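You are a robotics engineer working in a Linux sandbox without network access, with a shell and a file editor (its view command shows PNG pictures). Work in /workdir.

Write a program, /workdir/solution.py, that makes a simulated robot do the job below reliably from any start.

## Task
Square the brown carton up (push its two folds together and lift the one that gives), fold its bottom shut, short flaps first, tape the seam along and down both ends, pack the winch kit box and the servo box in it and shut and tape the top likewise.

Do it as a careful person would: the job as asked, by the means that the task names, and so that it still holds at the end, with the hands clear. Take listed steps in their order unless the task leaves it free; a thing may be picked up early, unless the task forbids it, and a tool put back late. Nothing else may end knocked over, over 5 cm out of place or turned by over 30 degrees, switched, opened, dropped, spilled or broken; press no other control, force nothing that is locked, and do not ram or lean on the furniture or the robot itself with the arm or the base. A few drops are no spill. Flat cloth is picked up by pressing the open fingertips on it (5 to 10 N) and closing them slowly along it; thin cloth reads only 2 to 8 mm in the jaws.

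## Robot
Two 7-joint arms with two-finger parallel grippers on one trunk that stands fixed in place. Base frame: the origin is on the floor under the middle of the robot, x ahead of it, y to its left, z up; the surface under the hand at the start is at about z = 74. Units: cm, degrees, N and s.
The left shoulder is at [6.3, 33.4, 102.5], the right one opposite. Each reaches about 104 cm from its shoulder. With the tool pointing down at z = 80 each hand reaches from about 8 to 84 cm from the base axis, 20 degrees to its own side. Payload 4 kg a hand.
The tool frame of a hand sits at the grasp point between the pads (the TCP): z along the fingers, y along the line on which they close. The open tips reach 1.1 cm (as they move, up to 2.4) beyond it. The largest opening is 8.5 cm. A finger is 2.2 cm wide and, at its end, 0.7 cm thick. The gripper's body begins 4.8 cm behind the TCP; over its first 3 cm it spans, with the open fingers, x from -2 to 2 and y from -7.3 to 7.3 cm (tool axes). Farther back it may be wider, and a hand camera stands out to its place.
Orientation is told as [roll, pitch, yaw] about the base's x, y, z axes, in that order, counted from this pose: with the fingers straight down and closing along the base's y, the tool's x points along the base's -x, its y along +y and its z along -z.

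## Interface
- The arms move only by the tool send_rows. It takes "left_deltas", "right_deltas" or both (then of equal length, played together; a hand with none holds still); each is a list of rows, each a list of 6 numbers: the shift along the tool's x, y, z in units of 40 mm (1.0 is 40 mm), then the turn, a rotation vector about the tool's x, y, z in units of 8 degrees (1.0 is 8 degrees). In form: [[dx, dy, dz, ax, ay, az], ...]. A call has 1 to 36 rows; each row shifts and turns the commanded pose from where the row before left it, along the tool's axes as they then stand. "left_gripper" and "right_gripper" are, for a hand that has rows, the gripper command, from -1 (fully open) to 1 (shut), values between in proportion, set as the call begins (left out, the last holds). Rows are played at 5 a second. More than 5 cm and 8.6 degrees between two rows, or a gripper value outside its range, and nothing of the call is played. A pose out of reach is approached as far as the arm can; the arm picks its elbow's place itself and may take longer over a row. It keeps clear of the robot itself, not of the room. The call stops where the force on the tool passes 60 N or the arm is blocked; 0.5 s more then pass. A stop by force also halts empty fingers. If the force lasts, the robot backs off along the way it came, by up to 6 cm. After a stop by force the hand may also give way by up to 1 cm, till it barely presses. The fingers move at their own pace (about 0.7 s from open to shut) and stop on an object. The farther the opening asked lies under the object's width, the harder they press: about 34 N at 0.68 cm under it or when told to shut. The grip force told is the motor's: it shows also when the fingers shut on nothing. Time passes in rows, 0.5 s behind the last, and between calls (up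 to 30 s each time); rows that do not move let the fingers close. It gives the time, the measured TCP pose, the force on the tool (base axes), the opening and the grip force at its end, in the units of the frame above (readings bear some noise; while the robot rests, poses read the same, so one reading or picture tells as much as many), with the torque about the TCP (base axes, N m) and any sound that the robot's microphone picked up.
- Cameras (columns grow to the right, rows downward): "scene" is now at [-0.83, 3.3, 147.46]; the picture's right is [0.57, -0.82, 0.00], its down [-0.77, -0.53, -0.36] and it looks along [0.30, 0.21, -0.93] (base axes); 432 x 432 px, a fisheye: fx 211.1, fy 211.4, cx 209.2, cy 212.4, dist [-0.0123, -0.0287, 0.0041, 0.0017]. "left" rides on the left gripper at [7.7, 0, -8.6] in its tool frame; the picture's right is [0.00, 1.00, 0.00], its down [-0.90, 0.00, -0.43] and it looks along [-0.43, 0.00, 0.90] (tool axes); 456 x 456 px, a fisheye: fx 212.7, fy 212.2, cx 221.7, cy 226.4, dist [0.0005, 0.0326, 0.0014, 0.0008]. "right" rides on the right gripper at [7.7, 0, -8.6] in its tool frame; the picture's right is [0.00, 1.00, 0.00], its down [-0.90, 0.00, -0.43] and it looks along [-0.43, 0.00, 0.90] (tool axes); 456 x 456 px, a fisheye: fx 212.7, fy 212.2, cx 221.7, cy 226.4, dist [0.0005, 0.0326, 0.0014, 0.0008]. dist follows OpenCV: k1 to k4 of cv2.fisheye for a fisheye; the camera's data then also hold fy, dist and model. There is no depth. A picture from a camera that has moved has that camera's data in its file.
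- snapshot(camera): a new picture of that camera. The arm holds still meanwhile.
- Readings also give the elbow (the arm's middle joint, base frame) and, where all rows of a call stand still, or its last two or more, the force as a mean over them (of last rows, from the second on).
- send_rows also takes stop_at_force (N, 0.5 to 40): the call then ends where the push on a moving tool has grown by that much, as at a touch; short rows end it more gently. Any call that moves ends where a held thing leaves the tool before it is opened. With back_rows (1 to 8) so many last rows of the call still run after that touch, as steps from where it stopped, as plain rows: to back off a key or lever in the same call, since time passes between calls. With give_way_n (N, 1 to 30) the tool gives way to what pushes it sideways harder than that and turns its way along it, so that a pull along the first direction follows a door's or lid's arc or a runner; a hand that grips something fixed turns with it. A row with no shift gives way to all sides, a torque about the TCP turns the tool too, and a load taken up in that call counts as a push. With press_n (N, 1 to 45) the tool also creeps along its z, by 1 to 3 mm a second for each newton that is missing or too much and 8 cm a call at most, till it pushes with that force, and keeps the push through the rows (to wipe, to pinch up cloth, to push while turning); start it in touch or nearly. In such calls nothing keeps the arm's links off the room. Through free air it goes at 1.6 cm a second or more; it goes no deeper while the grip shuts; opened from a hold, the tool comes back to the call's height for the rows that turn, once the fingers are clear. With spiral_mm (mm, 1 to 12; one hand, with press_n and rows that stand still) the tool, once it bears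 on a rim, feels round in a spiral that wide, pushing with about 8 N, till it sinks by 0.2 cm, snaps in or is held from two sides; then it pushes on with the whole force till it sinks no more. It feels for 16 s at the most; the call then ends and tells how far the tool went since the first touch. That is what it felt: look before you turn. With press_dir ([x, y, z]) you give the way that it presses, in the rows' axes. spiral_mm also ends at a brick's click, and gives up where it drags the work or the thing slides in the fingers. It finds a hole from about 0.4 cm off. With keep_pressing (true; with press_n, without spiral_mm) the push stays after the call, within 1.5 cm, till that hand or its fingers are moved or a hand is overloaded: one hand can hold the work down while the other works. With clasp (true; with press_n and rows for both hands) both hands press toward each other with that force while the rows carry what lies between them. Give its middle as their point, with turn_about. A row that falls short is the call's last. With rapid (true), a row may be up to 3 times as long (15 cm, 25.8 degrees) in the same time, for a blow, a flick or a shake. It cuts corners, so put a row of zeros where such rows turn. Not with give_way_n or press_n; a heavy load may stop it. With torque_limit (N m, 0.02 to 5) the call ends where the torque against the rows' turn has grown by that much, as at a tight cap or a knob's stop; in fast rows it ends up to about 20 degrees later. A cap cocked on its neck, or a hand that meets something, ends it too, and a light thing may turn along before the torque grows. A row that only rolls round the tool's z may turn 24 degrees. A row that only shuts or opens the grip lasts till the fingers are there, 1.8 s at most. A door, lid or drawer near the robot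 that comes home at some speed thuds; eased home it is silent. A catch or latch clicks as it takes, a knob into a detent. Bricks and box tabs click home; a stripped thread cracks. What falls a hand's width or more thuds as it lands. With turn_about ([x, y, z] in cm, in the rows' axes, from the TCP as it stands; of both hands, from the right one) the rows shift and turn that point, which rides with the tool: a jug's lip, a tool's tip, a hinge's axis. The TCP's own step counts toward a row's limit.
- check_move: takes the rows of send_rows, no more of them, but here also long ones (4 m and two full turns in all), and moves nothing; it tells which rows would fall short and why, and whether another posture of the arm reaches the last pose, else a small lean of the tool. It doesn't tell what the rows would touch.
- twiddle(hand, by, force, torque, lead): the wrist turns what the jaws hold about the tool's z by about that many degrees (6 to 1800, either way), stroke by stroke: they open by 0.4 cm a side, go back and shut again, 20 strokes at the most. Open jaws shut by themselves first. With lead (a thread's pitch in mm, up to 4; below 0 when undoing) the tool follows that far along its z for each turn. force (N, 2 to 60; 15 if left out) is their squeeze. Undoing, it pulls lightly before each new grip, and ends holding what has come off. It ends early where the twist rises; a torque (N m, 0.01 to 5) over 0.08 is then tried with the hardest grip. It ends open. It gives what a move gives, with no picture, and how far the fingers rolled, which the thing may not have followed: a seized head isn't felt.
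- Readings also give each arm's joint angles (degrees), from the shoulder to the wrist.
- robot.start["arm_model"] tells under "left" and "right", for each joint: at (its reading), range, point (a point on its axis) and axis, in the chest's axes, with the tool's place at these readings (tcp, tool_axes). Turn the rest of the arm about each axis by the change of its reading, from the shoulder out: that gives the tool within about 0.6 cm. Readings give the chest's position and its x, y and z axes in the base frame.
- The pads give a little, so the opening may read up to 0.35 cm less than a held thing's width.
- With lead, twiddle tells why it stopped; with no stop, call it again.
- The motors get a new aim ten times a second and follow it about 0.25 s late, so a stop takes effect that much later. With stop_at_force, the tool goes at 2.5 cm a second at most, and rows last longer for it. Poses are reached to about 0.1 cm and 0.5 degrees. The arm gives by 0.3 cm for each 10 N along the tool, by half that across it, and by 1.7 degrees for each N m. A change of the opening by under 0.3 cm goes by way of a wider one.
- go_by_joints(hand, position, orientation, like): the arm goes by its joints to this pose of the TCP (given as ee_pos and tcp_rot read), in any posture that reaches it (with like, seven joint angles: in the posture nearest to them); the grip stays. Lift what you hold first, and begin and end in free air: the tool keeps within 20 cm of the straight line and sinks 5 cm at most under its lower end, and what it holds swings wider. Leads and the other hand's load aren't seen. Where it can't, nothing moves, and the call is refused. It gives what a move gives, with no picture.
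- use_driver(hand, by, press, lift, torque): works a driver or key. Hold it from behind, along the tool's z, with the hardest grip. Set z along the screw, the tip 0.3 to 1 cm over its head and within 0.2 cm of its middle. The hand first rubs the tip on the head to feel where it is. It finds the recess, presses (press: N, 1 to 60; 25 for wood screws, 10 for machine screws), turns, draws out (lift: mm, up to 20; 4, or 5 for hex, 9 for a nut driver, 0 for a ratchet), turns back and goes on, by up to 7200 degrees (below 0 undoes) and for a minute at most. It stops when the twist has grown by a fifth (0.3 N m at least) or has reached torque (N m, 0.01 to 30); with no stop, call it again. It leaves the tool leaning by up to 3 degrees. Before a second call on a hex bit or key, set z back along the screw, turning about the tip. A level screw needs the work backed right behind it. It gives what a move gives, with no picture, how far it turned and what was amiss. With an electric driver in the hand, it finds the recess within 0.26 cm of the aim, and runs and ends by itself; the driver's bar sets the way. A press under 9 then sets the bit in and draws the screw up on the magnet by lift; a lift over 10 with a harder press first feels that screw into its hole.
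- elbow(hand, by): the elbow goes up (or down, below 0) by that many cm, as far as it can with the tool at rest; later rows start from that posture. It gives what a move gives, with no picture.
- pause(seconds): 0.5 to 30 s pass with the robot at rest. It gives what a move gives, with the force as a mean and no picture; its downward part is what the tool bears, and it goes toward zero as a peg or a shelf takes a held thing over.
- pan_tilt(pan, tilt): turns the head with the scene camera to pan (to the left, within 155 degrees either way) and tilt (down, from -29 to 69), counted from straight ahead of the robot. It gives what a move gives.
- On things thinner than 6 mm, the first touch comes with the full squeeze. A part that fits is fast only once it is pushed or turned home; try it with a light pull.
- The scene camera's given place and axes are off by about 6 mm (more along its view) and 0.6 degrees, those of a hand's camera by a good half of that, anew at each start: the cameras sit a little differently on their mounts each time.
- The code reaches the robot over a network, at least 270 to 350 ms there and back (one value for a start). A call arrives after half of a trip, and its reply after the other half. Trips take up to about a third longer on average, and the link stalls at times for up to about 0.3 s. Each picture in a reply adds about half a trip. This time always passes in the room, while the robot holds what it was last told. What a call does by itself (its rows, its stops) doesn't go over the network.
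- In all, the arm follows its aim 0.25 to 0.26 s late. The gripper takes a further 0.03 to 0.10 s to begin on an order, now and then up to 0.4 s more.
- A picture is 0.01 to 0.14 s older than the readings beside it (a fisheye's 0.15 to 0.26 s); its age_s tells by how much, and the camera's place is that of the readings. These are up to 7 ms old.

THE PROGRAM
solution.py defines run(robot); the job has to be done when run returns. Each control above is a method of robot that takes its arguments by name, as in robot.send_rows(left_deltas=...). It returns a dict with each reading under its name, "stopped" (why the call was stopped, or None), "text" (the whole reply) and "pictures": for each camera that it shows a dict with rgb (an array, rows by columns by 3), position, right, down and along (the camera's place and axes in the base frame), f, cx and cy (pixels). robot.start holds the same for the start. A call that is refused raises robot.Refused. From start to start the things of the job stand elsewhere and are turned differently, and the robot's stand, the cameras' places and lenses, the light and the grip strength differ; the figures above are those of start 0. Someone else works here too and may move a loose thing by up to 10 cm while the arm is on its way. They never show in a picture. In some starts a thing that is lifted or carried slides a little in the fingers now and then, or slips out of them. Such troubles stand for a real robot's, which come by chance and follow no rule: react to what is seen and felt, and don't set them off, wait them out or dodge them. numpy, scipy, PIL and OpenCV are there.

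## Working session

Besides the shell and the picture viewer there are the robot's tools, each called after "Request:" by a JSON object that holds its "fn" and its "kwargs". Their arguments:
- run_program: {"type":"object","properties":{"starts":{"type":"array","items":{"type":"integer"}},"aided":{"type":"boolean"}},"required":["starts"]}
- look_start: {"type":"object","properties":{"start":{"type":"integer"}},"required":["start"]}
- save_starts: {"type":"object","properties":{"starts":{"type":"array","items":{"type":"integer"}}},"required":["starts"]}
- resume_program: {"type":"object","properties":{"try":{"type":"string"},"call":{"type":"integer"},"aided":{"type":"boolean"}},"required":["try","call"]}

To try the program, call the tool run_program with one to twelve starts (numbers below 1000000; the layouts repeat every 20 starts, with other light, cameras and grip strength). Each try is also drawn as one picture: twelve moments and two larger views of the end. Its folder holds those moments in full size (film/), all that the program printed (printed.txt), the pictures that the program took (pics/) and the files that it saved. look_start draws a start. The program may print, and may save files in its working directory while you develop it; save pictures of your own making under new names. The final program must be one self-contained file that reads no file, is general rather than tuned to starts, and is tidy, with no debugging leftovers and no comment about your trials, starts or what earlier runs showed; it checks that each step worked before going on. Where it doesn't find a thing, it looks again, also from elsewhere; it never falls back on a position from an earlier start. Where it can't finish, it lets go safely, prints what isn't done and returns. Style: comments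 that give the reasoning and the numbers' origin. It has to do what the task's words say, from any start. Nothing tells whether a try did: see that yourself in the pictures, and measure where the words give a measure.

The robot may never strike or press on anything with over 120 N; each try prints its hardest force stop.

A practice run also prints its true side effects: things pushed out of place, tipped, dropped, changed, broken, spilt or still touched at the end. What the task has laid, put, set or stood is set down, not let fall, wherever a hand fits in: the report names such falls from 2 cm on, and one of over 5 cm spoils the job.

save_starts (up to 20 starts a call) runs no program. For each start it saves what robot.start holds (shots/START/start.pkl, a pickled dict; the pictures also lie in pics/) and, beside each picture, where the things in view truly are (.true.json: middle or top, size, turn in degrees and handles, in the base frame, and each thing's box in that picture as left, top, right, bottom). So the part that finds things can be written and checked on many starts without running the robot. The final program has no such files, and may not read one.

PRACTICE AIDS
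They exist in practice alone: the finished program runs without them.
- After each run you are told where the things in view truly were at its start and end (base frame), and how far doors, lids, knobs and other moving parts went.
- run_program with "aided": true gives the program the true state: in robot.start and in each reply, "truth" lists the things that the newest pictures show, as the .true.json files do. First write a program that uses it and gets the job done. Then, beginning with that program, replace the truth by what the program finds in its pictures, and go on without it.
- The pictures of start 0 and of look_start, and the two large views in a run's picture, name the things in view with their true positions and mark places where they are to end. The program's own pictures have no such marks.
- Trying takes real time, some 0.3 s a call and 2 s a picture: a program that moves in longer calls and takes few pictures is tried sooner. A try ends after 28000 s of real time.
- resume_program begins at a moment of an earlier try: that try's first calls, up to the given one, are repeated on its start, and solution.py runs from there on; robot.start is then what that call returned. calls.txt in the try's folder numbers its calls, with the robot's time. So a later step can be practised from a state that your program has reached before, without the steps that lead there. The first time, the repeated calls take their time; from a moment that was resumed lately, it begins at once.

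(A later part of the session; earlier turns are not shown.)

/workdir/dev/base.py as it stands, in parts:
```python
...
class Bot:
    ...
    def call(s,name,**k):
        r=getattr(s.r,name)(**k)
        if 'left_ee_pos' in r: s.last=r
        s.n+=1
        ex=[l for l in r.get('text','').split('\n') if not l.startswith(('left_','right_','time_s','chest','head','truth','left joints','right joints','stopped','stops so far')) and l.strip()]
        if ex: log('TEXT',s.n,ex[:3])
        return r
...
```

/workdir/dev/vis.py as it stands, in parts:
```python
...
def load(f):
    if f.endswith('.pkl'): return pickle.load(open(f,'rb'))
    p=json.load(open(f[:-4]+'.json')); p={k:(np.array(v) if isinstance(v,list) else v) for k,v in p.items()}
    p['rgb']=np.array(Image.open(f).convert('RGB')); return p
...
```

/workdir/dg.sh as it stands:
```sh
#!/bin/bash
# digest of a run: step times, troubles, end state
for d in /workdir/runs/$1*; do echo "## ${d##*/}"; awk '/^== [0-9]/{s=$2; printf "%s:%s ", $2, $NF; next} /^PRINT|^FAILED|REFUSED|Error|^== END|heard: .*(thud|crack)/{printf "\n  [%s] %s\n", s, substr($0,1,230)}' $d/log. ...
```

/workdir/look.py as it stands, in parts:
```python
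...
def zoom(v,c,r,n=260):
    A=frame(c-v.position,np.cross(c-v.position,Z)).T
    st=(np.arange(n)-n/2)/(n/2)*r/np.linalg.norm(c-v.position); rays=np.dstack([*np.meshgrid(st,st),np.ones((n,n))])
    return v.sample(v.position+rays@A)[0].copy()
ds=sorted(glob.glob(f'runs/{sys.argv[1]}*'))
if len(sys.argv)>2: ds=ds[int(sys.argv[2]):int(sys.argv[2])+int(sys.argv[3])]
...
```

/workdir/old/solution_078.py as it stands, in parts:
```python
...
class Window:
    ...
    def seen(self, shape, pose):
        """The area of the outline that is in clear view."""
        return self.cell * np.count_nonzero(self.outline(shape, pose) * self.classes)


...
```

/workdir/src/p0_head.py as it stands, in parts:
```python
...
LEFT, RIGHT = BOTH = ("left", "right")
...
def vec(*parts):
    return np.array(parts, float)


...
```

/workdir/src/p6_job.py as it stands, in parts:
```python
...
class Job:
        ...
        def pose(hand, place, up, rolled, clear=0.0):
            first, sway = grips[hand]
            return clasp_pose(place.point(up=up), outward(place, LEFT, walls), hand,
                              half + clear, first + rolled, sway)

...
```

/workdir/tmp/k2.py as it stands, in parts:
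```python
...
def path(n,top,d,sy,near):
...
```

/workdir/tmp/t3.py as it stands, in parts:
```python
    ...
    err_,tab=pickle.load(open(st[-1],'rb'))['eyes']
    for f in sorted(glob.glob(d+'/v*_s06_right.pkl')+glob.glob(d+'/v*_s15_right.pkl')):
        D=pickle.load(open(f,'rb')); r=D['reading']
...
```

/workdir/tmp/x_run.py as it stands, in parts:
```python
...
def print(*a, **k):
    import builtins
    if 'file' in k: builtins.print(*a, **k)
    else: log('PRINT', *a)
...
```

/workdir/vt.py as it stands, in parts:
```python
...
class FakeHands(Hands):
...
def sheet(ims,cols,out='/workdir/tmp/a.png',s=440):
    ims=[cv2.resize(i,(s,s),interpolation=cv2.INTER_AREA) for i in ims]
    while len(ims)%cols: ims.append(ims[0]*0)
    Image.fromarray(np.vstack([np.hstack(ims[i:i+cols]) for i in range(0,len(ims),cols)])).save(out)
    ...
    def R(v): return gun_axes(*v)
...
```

Request:
{"fn": "run_program", "kwargs": {"starts": [231,234,226,233], "aided": true}}

```text
start 231: the program ran to its end; ended at 1499 s after 778 calls; force stops 0; side effects: servo box was dropped, not set down; winch box was dropped, not set down; picture: runs/085_start231/film.png
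truly, at the start (base frame, cm): brown carton middle [49.5, -6.0, 74.2], turned -90.0 degrees; winch kit box middle [44.1, 12.8, 76.2], turned 60.0 degrees; brown carton inside top [45.0, -6.0, 81.8], turned -90.0 degrees; servo box middle [62.6, 25.0, 75.8], turned 70.0 degrees; brown carton back wall middle [49.5, -21.0, 75.1], turned to 178.0 degrees (shut 90.0, open 0.0); brown carton back top flap middle [58.4, -21.0, 75.1], turned to 0.0 degrees (shut 90.0, open 0.0); brown carton back bottom flap middle [40.6, -21.0, 75.1], turned to 0.0 degrees (shut 90.0, open 0.0); brown carton front top flap middle [58.4, -6.0, 74.2], turned to 0.0 degrees (shut 90.0, open 0.0); brown carton left wall middle [49.5, -2.5, 74.8], turned to 2.0 degrees (shut 90.0, open 0.0); brown carton front bottom flap middle [40.6, -6.0, 74.2], turned to 0.0 degrees (shut 90.0, open 0.0); brown carton left top flap middle [58.0, -2.5, 74.8], turned to 0.0 degrees (shut 90.0, open 0.0); brown carton left bottom flap middle [41.0, -2.5, 74.8], turned to 0.0 degrees (shut 90.0, open 0.0); carton leaflet middle [77.5, -13.5, 87.3], turned -90.0 degrees; red tape gun middle [50.5, -46.5, 76.9], turned 0.0 degrees; teal club t-shirt middle [80.1, 28.1, 77.8]
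truly, at the end (base frame, cm): brown carton middle [37.4, -14.2, 79.2], turned 91.0 degrees; servo box middle [45.1, -14.6, 81.6], turned 15.0 degrees; brown carton right top flap middle [45.0, -5.8, 86.0], turned to 56.2 degrees (shut 90.0, open 0.0); brown carton left top flap middle [45.2, -21.9, 86.2], turned to 53.9 degrees (shut 90.0, open 0.0); brown carton right wall middle [44.8, -2.6, 79.2], turned to 88.5 degrees (shut 90.0, open 0.0); brown carton left wall middle [45.3, -25.0, 79.2], turned to 88.5 degrees (shut 90.0, open 0.0); brown carton back top flap middle [53.2, -13.5, 88.1], turned to -6.6 degrees (shut 90.0, open 0.0); brown carton front top flap middle [37.1, -14.2, 88.1], turned to -4.5 degrees (shut 90.0, open 0.0); red tape gun middle [50.7, -46.7, 76.9], turned 0.0 degrees; brown carton left bottom flap middle [45.2, -21.2, 74.5], turned to 89.7 degrees (shut 90.0, open 0.0); brown carton back wall middle [52.8, -13.5, 79.2], turned to 91.5 degrees (shut 90.0, open 0.0)
truly, parts that move: brown carton back wall turns from 90 (shut) to 0 (open) degrees: 178 at the start, 45 to 178 on the way, 91.5 at the end; brown carton back top flap turns from 90 (shut) to 0 (open) degrees: 0 at the start, -7.4 to 0.6 on the way, -6.6 at the end; brown carton back bottom flap turns from 90 (shut) to 0 (open) degrees: 0 at the start, -1.5 to 90.3 on the way, 90.1 at the end; brown carton front top flap turns from 90 (shut) to 0 (open) degrees: 0 at the start, -7.5 to 1.2 on the way, -4.5 at the end; brown carton left wall turns from 90 (shut) to 0 (open) degrees: 2 at the start, 2 to 135 on the way, 88.5 at the end; brown carton front bottom flap turns from 90 (shut) to 0 (open) degrees: 0 at the start, -1.5 to 90.3 on the way, 90 at the end; brown carton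 left top flap turns from 90 (shut) to 0 (open) degrees: 0 at the start, 0 to 92.1 on the way, 53.9 at the end; brown carton left bottom flap turns from 90 (shut) to 0 (open) degrees: 0 at the start, 0 to 164.4 on the way, 89.7 at the end

start 234: the program ran to its end; ended at 722 s after 352 calls; force stops 0; side effects: winch box is still touched; winch box was dropped, not set down; picture: runs/085_start234/film.png
truly, at the start (base frame, cm): winch kit box middle [36.8, 18.1, 76.2], turned 114.0 degrees; brown carton inside top [39.4, -7.2, 81.8], turned -89.0 degrees; servo box middle [49.4, 14.5, 75.8], turned -34.0 degrees; brown carton back wall middle [44.1, -22.1, 75.1], turned to 178.0 degrees (shut 90.0, open 0.0); brown carton back top flap middle [53.0, -22.0, 75.1], turned to 0.0 degrees (shut 90.0, open 0.0); brown carton back bottom flap middle [35.3, -22.3, 75.1], turned to 0.0 degrees (shut 90.0, open 0.0); carton leaflet middle [70.9, -12.9, 87.3], turned -84.0 degrees; red tape gun middle [46.9, -45.5, 76.9], turned 10.0 degrees; brown carton front top flap middle [52.8, -7.0, 74.2], turned to 0.0 degrees (shut 90.0, open 0.0); brown carton left top flap middle [52.3, -3.5, 74.8], turned to 0.0 degrees (shut 90.0, open 0.0); brown carton left wall middle [43.9, -3.6, 74.8], turned to 2.0 degrees (shut 90.0, open 0.0); brown carton front bottom flap middle [35.0, -7.3, 74.2], turned to 0.0 degrees (shut 90.0, open 0.0); brown carton left bottom flap middle [35.4, -3.8, 74.8], turned to 0.0 degrees (shut 90.0, open 0.0)
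truly, at the end (base frame, cm): brown carton middle [44.5, -21.4, 79.2], turned -180.0 degrees; winch kit box middle [44.5, 10.5, 76.2], turned 161.0 degrees; brown carton inside top [44.5, -13.7, 74.8], turned -180.0 degrees; servo box middle [58.0, 12.9, 75.8], turned -34.0 degrees; brown carton back wall middle [44.3, -6.0, 79.2], turned to 90.7 degrees (shut 90.0, open 0.0); brown carton back top flap middle [44.3, -5.6, 88.1], turned to -6.8 degrees (shut 90.0, open 0.0); brown carton back bottom flap middle [44.3, -9.8, 74.2], turned to 90.2 degrees (shut 90.0, open 0.0); brown carton right wall middle [33.2, -13.8, 79.2], turned to 89.3 degrees (shut 90.0, open 0.0); brown carton left bottom flap middle [51.8, -13.7, 74.6], turned to 89.9 degrees (shut 90.0, open 0.0); brown carton front top flap middle [44.5, -21.9, 88.1], turned to -8.1 degrees (shut 90.0, open 0.0); brown carton right top flap middle [33.2, -13.8, 87.7], turned to -0.0 degrees (shut 90.0, open 0.0); brown carton left wall middle [55.6, -13.6, 79.2], turned to 89.3 degrees (shut 90.0, open 0.0); brown carton left top flap middle [55.6, -13.6, 87.7], turned to 0.0 degrees (shut 90.0, open 0.0); brown carton front bottom flap middle [44.5, -17.6, 74.2], turned to 90.2 degrees (shut 90.0, open 0.0); red tape gun middle [46.9, -45.6, 76.9], turned 10.0 degrees; carton leaflet middle [71.4, -13.0, 87.3], turned -85.0 degrees
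truly, parts that move: brown carton back wall turns from 90 (shut) to 0 (open) degrees: 178 at the start, 45.2 to 178 on the way, 90.7 at the end; brown carton back top flap turns from 90 (shut) to 0 (open) degrees: 0 at the start, -8.1 to 0.8 on the way, -6.8 at the end; brown carton back bottom flap turns from 90 (shut) to 0 (open) degrees: 0 at the start, 0 to 90.4 on the way, 90.2 at the end; brown carton front top flap turns from 90 (shut) to 0 (open) degrees: 0 at the start, -8.1 to 2.4 on the way, -8.1 at the end; brown carton left top flap turns from 90 (shut) to 0 (open) degrees: 0 at the start, 0 to 0 on the way, 0 at the end; brown carton left wall turns from 90 (shut) to 0 (open) degrees: 2 at the start, 2 to 134.8 on the way, 89.3 at the end; brown carton front bottom flap turns from 90 (shut) to 0 (open) degrees: 0 at the start, -0.2 to 90.4 on the way, 90.2 at the end; brown carton left bottom flap turns from 90 (shut) to 0 (open) degrees: 0 at the start, 0 to 166.7 on the way, 89.9 at the end

start 226: the program ran to its end; ended at 884 s after 434 calls; force stops 0; side effects: winch box is still touched; winch box was dropped, not set down; winch kit box was let fall 21 cm into its place; picture: runs/085_start226/film.png
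truly, at the start (base frame, cm): winch kit box middle [40.1, 3.4, 76.2], turned -172.0 degrees; brown carton inside top [47.7, -12.6, 81.8], turned -110.0 degrees; servo box middle [41.7, 13.4, 75.8], turned 92.0 degrees; brown carton back wall middle [46.8, -28.2, 75.1], turned to 178.0 degrees (shut 90.0, open 0.0); brown carton back top flap middle [55.1, -31.3, 75.1], turned to 0.0 degrees (shut 90.0, open 0.0); brown carton back bottom flap middle [38.4, -25.2, 75.1], turned to 0.0 degrees (shut 90.0, open 0.0); brown carton left wall middle [53.1, -10.8, 74.8], turned to 2.0 degrees (shut 90.0, open 0.0); brown carton front top flap middle [60.2, -17.2, 74.2], turned to 0.0 degrees (shut 90.0, open 0.0); brown carton front bottom flap middle [43.5, -11.1, 74.2], turned to 0.0 degrees (shut 90.0, open 0.0); brown carton left top flap middle [61.1, -13.7, 74.8], turned to 0.0 degrees (shut 90.0, open 0.0); brown carton left bottom flap middle [45.1, -8.0, 74.8], turned to 0.0 degrees (shut 90.0, open 0.0); red tape gun middle [47.4, -53.1, 76.9], turned 0.0 degrees; carton leaflet middle [83.2, -34.8, 87.3], turned -97.0 degrees
truly, at the end (base frame, cm): brown carton middle [45.0, -22.0, 79.2], turned 179.0 degrees; winch kit box middle [47.1, 9.4, 76.2], turned 79.0 degrees; brown carton inside top [45.1, -14.4, 74.8], turned 179.0 degrees; servo box middle [40.0, 17.8, 75.8], turned 92.0 degrees; brown carton back wall middle [44.8, -6.7, 79.2], turned to 91.4 degrees (shut 90.0, open 0.0); brown carton back top flap middle [44.8, -6.3, 88.1], turned to -6.4 degrees (shut 90.0, open 0.0); brown carton back bottom flap middle [44.8, -10.5, 74.2], turned to 90.2 degrees (shut 90.0, open 0.0); brown carton front top flap middle [45.0, -22.5, 88.1], turned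 to -6.9 degrees (shut 90.0, open 0.0); brown carton left bottom flap middle [52.3, -14.5, 74.6], turned to 89.9 degrees (shut 90.0, open 0.0); brown carton left wall middle [56.1, -14.5, 79.2], turned to 88.6 degrees (shut 90.0, open 0.0); brown carton left top flap middle [56.1, -14.5, 87.7], turned to 0.0 degrees (shut 90.0, open 0.0); brown carton right wall middle [33.7, -14.2, 79.2], turned to 88.6 degrees (shut 90.0, open 0.0); brown carton front bottom flap middle [45.1, -18.2, 74.2], turned to 90.2 degrees (shut 90.0, open 0.0); brown carton right top flap middle [33.7, -14.3, 87.7], turned to -0.0 degrees (shut 90.0, open 0.0); teal club t-shirt middle [80.1, 18.2, 77.8]; red tape gun middle [48.8, -53.1, 76.9], turned 1.0 degrees
truly, parts that move: brown carton back wall turns from 90 (shut) to 0 (open) degrees: 178 at the start, 45 to 178 on the way, 91.4 at the end; brown carton back top flap turns from 90 (shut) to 0 (open) degrees: 0 at the start, -7.6 to 1.2 on the way, -6.4 at the end; brown carton back bottom flap turns from 90 (shut) to 0 (open) degrees: 0 at the start, 0 to 90.4 on the way, 90.2 at the end; brown carton left wall turns from 90 (shut) to 0 (open) degrees: 2 at the start, 2 to 135 on the way, 88.6 at the end; brown carton front top flap turns from 90 (shut) to 0 (open) degrees: 0 at the start, -6.9 to 1.5 on the way, -6.9 at the end; brown carton front bottom flap turns from 90 (shut) to 0 (open) degrees: 0 at the start, 0 to 90.4 on the way, 90.2 at the end; brown carton left top flap turns from 90 (shut) to 0 (open) degrees: 0 at the start, 0 to 0 on the way, 0 at the end; brown carton left bottom flap turns from 90 (shut) to 0 (open) degrees: 0 at the start, 0 to 165.8 on the way, 89.9 at the end

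start 233: the program ran to its end; ended at 974 s after 527 calls; force stops 0; side effects: servo box was dropped, not set down; winch box was dropped, not set down; servo box was let fall 22 cm into its place; picture: runs/085_start233/film.png
truly, at the start (base frame, cm): winch kit box middle [52.3, 29.1, 76.2], turned 7.0 degrees; brown carton inside top [50.6, -3.8, 81.8], turned -119.0 degrees; servo box middle [53.9, 15.2, 75.8], turned 19.0 degrees; brown carton back wall middle [47.2, -19.1, 75.1], turned to 178.0 degrees (shut 90.0, open 0.0); brown carton back top flap middle [55.0, -23.4, 75.1], turned to 0.0 degrees (shut 90.0, open 0.0); brown carton back bottom flap middle [39.4, -14.7, 75.1], turned to 0.0 degrees (shut 90.0, open 0.0); brown carton front top flap middle [62.2, -10.3, 74.2], turned to 0.0 degrees (shut 90.0, open 0.0); brown carton left wall middle [56.2, -2.9, 74.8], turned to 2.0 degrees (shut 90.0, open 0.0); brown carton left top flap middle [63.6, -7.0, 74.8], turned to 0.0 degrees (shut 90.0, open 0.0); brown carton front bottom flap middle [46.7, -1.7, 74.2], turned to 0.0 degrees (shut 90.0, open 0.0); brown carton left bottom flap middle [48.8, 1.2, 74.8], turned to 0.0 degrees (shut 90.0, open 0.0); red tape gun middle [55.8, -45.3, 76.9], turned -5.0 degrees; carton leaflet middle [83.4, -12.9, 87.3], turned -86.0 degrees; teal club t-shirt middle [80.1, 28.1, 77.8]
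truly, at the end (base frame, cm): 
truly, parts that move: brown carton back wall turns from 90 (shut) to 0 (open) degrees: 178 at the start, 45.1 to 178 on the way, 91.3 at the end; brown carton back top flap turns from 90 (shut) to 0 (open) degrees: 0 at the start, -7.6 to 0.6 on the way, -6.5 at the end; brown carton back bottom flap turns from 90 (shut) to 0 (open) degrees: 0 at the start, -1.5 to 90.4 on the way, 90.2 at the end; brown carton front top flap turns from 90 (shut) to 0 (open) degrees: 0 at the start, -7.6 to 0.7 on the way, -7.5 at the end; brown carton left wall turns from 90 (shut) to 0 (open) degrees: 2 at the start, 2 to 134.9 on the way, 88.7 at the end; brown carton left top flap turns from 90 (shut) to 0 (open) degrees: 0 at the start, 0 to 0 on the way, 0 at the end; brown carton front bottom flap turns from 90 (shut) to 0 (open) degrees: 0 at the start, -1.5 to 90.3 on the way, 90.1 at the end; brown carton left bottom flap turns from 90 (shut) to 0 (open) degrees: 0 at the start, 0 to 167.7 on the way, 89.9 at the end
```

```bash
cd /workdir; ./dg.sh 085 | grep -v "heard: thud"
```

```text
## 085_start226
0:0 1:28 2:180 3:225 4:259 5:286 6:306 7:464 8:511 9:528 
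  [9] PRINT DROP 3 | bro [45.0, -22.0, 79.2] y179 t90 | win [46.2, 4.0, 76.2] y-139 t0 | ser [40.0, 17.8, 75.8] y92 t0 
  [9] PRINT Trouble: dropped on purpose.
  [9] PRINT DROP 0 | bro [45.0, -22.0, 79.2] y179 t90 | win [45.5, 1.2, 76.2] y-121 t0 | ser [40.0, 17.8, 75.8] y92 t0 
  [9] PRINT Trouble: dropped on purpose.
  [9] PRINT DRAWN [ 45.4   1.2 238.1] [ 52.    8.  238.1] | bro [45.0, -22.0, 79.2] y179 t90 | win [52.0, 7.5, 76.2] y-118 t0 | ser [40.0, 17.8, 75.8] y92 t0 
  [9] PRINT Trouble: a finger met the winch kit box.
  [9] PRINT DRAWN [ 53.    1.5 240.1] [ 52.    8.  240.1] | bro [45.0, -22.0, 79.2] y179 t90 | win [52.2, 7.7, 76.2] y-124 t0 | ser [40.0, 17.8, 75.8] y92 t0 
  [9] PRINT DROP -2 | bro [45.0, -22.0, 79.2] y179 t90 | win [46.3, 9.4, 76.2] y85 t180 | ser [40.0, 17.8, 75.8] y92 t0 
  [9] PRINT Trouble: dropped on purpose.
  [9] PRINT Trouble: a finger met the winch kit box.
  [9] PRINT Trouble: a finger met the winch kit box.
  [9] PRINT DRAWN [ 47.8   9.2 445.8] [ 52.    9.  445.8] | bro [45.0, -22.0, 79.2] y179 t90 | win [46.3, 9.4, 76.2] y85 t180 | ser [40.0, 17.8, 75.8] y92 t0 
  [9] PRINT Trouble: a finger met the winch kit box.
  [9] FAILED pack the winch kit box
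## 085_start231
0:0 1:28 2:157 3:200 4:232 5:259 6:280 7:445 8:482 9:502 
  [9] PRINT DROP 3 | bro [45.0, -21.8, 79.2] y180 t90 | win [45.2, 4.3, 76.2] y73 t0 | ser [62.6, 25.0, 75.8] y70 t0 
  [9] PRINT Trouble: dropped on purpose.
  [9] PRINT DROP 0 | bro [45.0, -21.8, 79.2] y180 t90 | win [45.2, 1.3, 76.2] y81 t0 | ser [62.6, 25.0, 75.8] y70 t0 
  [9] PRINT Trouble: dropped on purpose.
  [9] PRINT DRAWN [ 45.4   0.9 440.1] [ 45.    8.  440.1] | bro [45.0, -21.8, 79.2] y180 t90 | win [44.8, 8.0, 76.2] y81 t0 | ser [62.6, 25.0, 75.8] y70 t0 
  [9] PRINT DROP -2 | bro [45.0, -21.8, 79.2] y180 t90 | win [55.4, 0.7, 76.7] y-168 t90 | ser [62.6, 25.0, 75.8] y70 t0 
  [9] PRINT Trouble: dropped on purpose.
  [9] PRINT DRAWN [55.4  0.2 13.3] [55.   8.  13.3] | bro [45.0, -21.8, 79.2] y180 t90 | win [55.5, 0.4, 76.7] y-168 t90 | ser [62.6, 25.0, 75.8] y70 t0 
  [9] PRINT DRAWN [55.6 -0.2 13.6] [55.   8.  13.6] | bro [45.0, -21.8, 79.2] y180 t90 | win [55.6, -0.1, 76.7] y-168 t90 | ser [62.6, 25.0, 75.8] y70 t0 
  [9] PRINT DRAWN [ 55.6  -0.6 373.4] [ 55.    8.  373.4] | bro [45.0, -21.8, 79.2] y180 t90 | win [55.1, 8.0, 76.7] y-174 t90 | ser [62.6, 25.0, 75.8] y70 t0 
10:829 
  [10] PRINT DROP 1 | bro [45.0, -21.7, 79.2] y180 t90 | win [44.9, -14.5, 77.1] y-92 t90 | ser [42.8, -0.2, 75.8] y41 t0 
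  [10] PRINT Trouble: dropped on purpose.
  [10] PRINT DRAWN [ 42.9  -0.4 400.9] [ 42.    6.  400.9] | bro [45.0, -21.7, 79.2] y180 t90 | win [44.9, -14.5, 77.1] y-92 t90 | ser [42.0, 5.4, 75.8] y44 t0 
  [10] PRINT DROP -2 | bro [45.0, -21.7, 79.2] y180 t90 | win [44.9, -14.5, 77.1] y-92 t90 | ser [45.2, -0.9, 75.8] y68 t0 
  [10] PRINT Trouble: dropped on purpose.
  [10] PRINT DRAWN [ 45.4  -0.9 785.2] [ 42.    6.  785.2] | bro [45.0, -21.7, 79.2] y180 t90 | win [44.9, -14.5, 77.1] y-92 t90 | ser [42.1, 5.4, 75.8] y68 t0 
  [10] PRINT DROP -4 | bro [45.0, -21.7, 79.2] y180 t90 | win [44.9, -14.5, 77.1] y-92 t90 | ser [42.0, -1.3, 75.8] y-104 t180 
  [10] PRINT Trouble: dropped on purpose.
  [10] PRINT DRAWN [  43.6   -1.7 1158.2] [  42.     6.  1158.2] | bro [45.0, -21.7, 79.2] y180 t90 | win [44.9, -14.5, 77.1] y-92 t90 | ser [42.0, -1.3, 75.8] y-104 t180 
  [10] PRINT Trouble: a finger met the servo box.
  [10] PRINT Trouble: a finger met the servo box.
  [10] PRINT DRAWN [  41.8    5.4 1149.2] [  42.     6.  1149.2] | bro [45.0, -21.7, 79.2] y180 t90 | win [44.9, -14.5, 77.1] y-92 t90 | ser [40.6, 5.8, 75.8] y-104 t180 
  [10] PRINT DROP -10 | bro [45.0, -21.7, 79.2] y180 t90 | win [44.8, -14.5, 77.1] y-92 t90 | ser [45.8, -14.1, 81.7] y104 t0 
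  [10] PRINT Trouble: dropped on purpose.
11:1211 12:1239 
  [12] PRINT Trouble: the short flaps did not go down.
  [12] PRINT Trouble: the short flaps did not go down.
  [12] PRINT Trouble: the short flaps did not go down.
  [12] PRINT Trouble: the short flaps did not go down.
  [12] PRINT Trouble: the short flaps did not go down.
  [12] PRINT Trouble: the short flaps did not go down.
  [12] PRINT Trouble: the short flaps did not go down.
  [12] FAILED fold the top's short flaps
## 085_start233
0:0 1:28 2:149 3:181 4:204 5:230 6:250 7:402 8:439 9:456 
  [9] PRINT DROP 3 | bro [45.1, -21.7, 79.2] y179 t90 | win [45.0, 5.3, 76.2] y35 t0 | ser [55.9, 17.9, 75.8] y18 t0 
  [9] PRINT Trouble: dropped on purpose.
  [9] PRINT DROP 0 | bro [45.1, -21.7, 79.2] y179 t90 | win [45.2, 1.2, 76.2] y52 t0 | ser [55.9, 17.9, 75.8] y18 t0 
  [9] PRINT Trouble: dropped on purpose.
  [9] PRINT DRAWN [45.4  0.9 53.1] [43.   9.  53.1] | bro [45.1, -21.7, 79.2] y179 t90 | win [43.0, 8.9, 76.2] y55 t0 | ser [55.9, 17.9, 75.8] y18 t0 
  [9] PRINT DROP -2 | bro [45.1, -21.7, 79.2] y179 t90 | win [54.4, 6.1, 76.7] y-134 t90 | ser [55.9, 17.9, 75.8] y18 t0 
  [9] PRINT Trouble: dropped on purpose.
10:668 
  [10] PRINT DROP 1 | bro [44.7, -21.2, 79.2] y178 t90 | win [44.7, -13.5, 77.1] y-90 t90 | ser [45.9, 1.7, 75.8] y50 t0 
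  [10] PRINT Trouble: dropped on purpose.
  [10] PRINT DRAWN [ 46.2   1.3 409.8] [ 40.    7.  409.8] | bro [44.7, -21.2, 79.2] y178 t90 | win [44.7, -13.5, 77.1] y-90 t90 | ser [40.1, 6.8, 75.8] y53 t0 
  [10] PRINT DROP -2 | bro [44.7, -21.2, 79.2] y178 t90 | win [44.7, -13.5, 77.1] y-90 t90 | ser [46.0, 14.3, 98.5] y53 t0 
  [10] PRINT Trouble: dropped on purpose.
  [10] PRINT Trouble: a finger met the servo box.
  [10] PRINT Trouble: a finger met the servo box.
  [10] PRINT DRAWN [  47.1    8.2 1191.6] [  44.    12.  1191.6] | bro [44.7, -21.2, 79.2] y178 t90 | win [44.7, -13.5, 77.1] y-90 t90 | ser [45.6, 7.8, 75.8] y-68 t180 
  [10] PRINT Trouble: a finger met the servo box.
  [10] PRINT Trouble: a finger met the servo box.
  [10] PRINT DRAWN [  41.1   10.8 1368.5] [  41.    11.  1368.5] | bro [44.7, -21.2, 79.2] y178 t90 | win [44.7, -13.5, 77.1] y-90 t90 | ser [42.6, 11.5, 75.8] y-68 t180 
  [10] PRINT Trouble: a finger met the servo box.
  [10] FAILED pack the servo box
## 085_start234
0:0 1:28 
  [1] PRINT Trouble: the servo box has been moved.
2:142 3:186 4:218 5:244 6:263 7:420 8:459 9:477 
  [9] PRINT DROP 3 | bro [44.5, -21.4, 79.2] y-180 t90 | win [53.1, 6.8, 76.2] y163 t180 | ser [58.0, 12.9, 75.8] y-34 t0 
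  [9] PRINT Trouble: dropped on purpose.
  [9] PRINT Trouble: a finger met the winch kit box.
  [9] PRINT Trouble: a finger met the winch kit box.
  [9] PRINT DRAWN [ 52.8   5.1 341.5] [ 44.    9.  341.5] | bro [44.5, -21.4, 79.2] y-180 t90 | win [53.1, 6.8, 76.2] y163 t180 | ser [58.0, 12.9, 75.8] y-34 t0 
  [9] PRINT Trouble: a finger met the winch kit box.
  [9] PRINT Trouble: a finger met the winch kit box.
  [9] PRINT DRAWN [ 44.2   8.7 341.3] [ 44.    9.  341.3] | bro [44.5, -21.4, 79.2] y-180 t90 | win [44.5, 10.5, 76.2] y161 t180 | ser [58.0, 12.9, 75.8] y-34 t0 
  [9] PRINT Trouble: a finger met the winch kit box.
  [9] PRINT Trouble: a finger met the winch kit box.
  [9] FAILED pack the winch kit box
```

```bash
cd /workdir; cat > tmp/t2.py <<'EOF'
import sys,json,os; sys.path.insert(0,'/workdir')
exec(open('look.py').read().split("ds=sorted")[0])
cases=[]
for d in sorted(glob.glob('runs/085_*')):
    st=pickle.load(open(d+'/state09.pkl','rb')); error,tables=st['eyes']
    fs=sorted(glob.glob(d+'/v*_s09_*.pkl')+glob.glob(d+'/v*_s10_*.pkl'))
    for i,(a,b) in enumerate(zip(fs,fs[1:])):
        na,nb=(int(os.path.basename(x)[1:4]) for x in (a,b))
        if a.endswith('scene.pkl') and b.endswith('left.pkl') and nb==na+1 and not (i+2<len(fs) and fs[i+2].endswith('right.pkl')):
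            vs,T=load([a,b],tables); rd=pickle.load(open(b,'rb'))['reading']
            vs[0].position+=error['scene']; vs[1].position+=FakeHands(rd).pose(LEFT).R@error[LEFT]
            name='winch kit box' if '_s09_' in a else 'servo box'
            if name in T: cases.append((d[-3:],na,name,T[name],vs,rd['left_ee_pos'][2]))
pickle.dump([(a,b,c,t,[v.__dict__ for v in vs],z) for a,b,c,t,vs,z in cases],open('tmp/cases.pkl','wb'))
ims=[];seen=set()
for s,n,name,t,vs,z in cases:
    k=(s,name,t['tilt'],z>85)
    if t['tilt']>10 and k not in seen and np.linalg.norm(vs[1].position-vec(*t['centre']))<33:
        seen.add(k)
        for v in vs[(0 if z>85 else 1):]:
            im=zoom(v,vec(*t['centre']),9); cv2.putText(im,f"{s} {n} t{t['tilt']}",(5,20),0,.6,(255,0,255),2); ims.append(im)
print(len(cases)); sheet(ims,6,s=200)
EOF
python3 tmp/t2.py
```

```text
94
```

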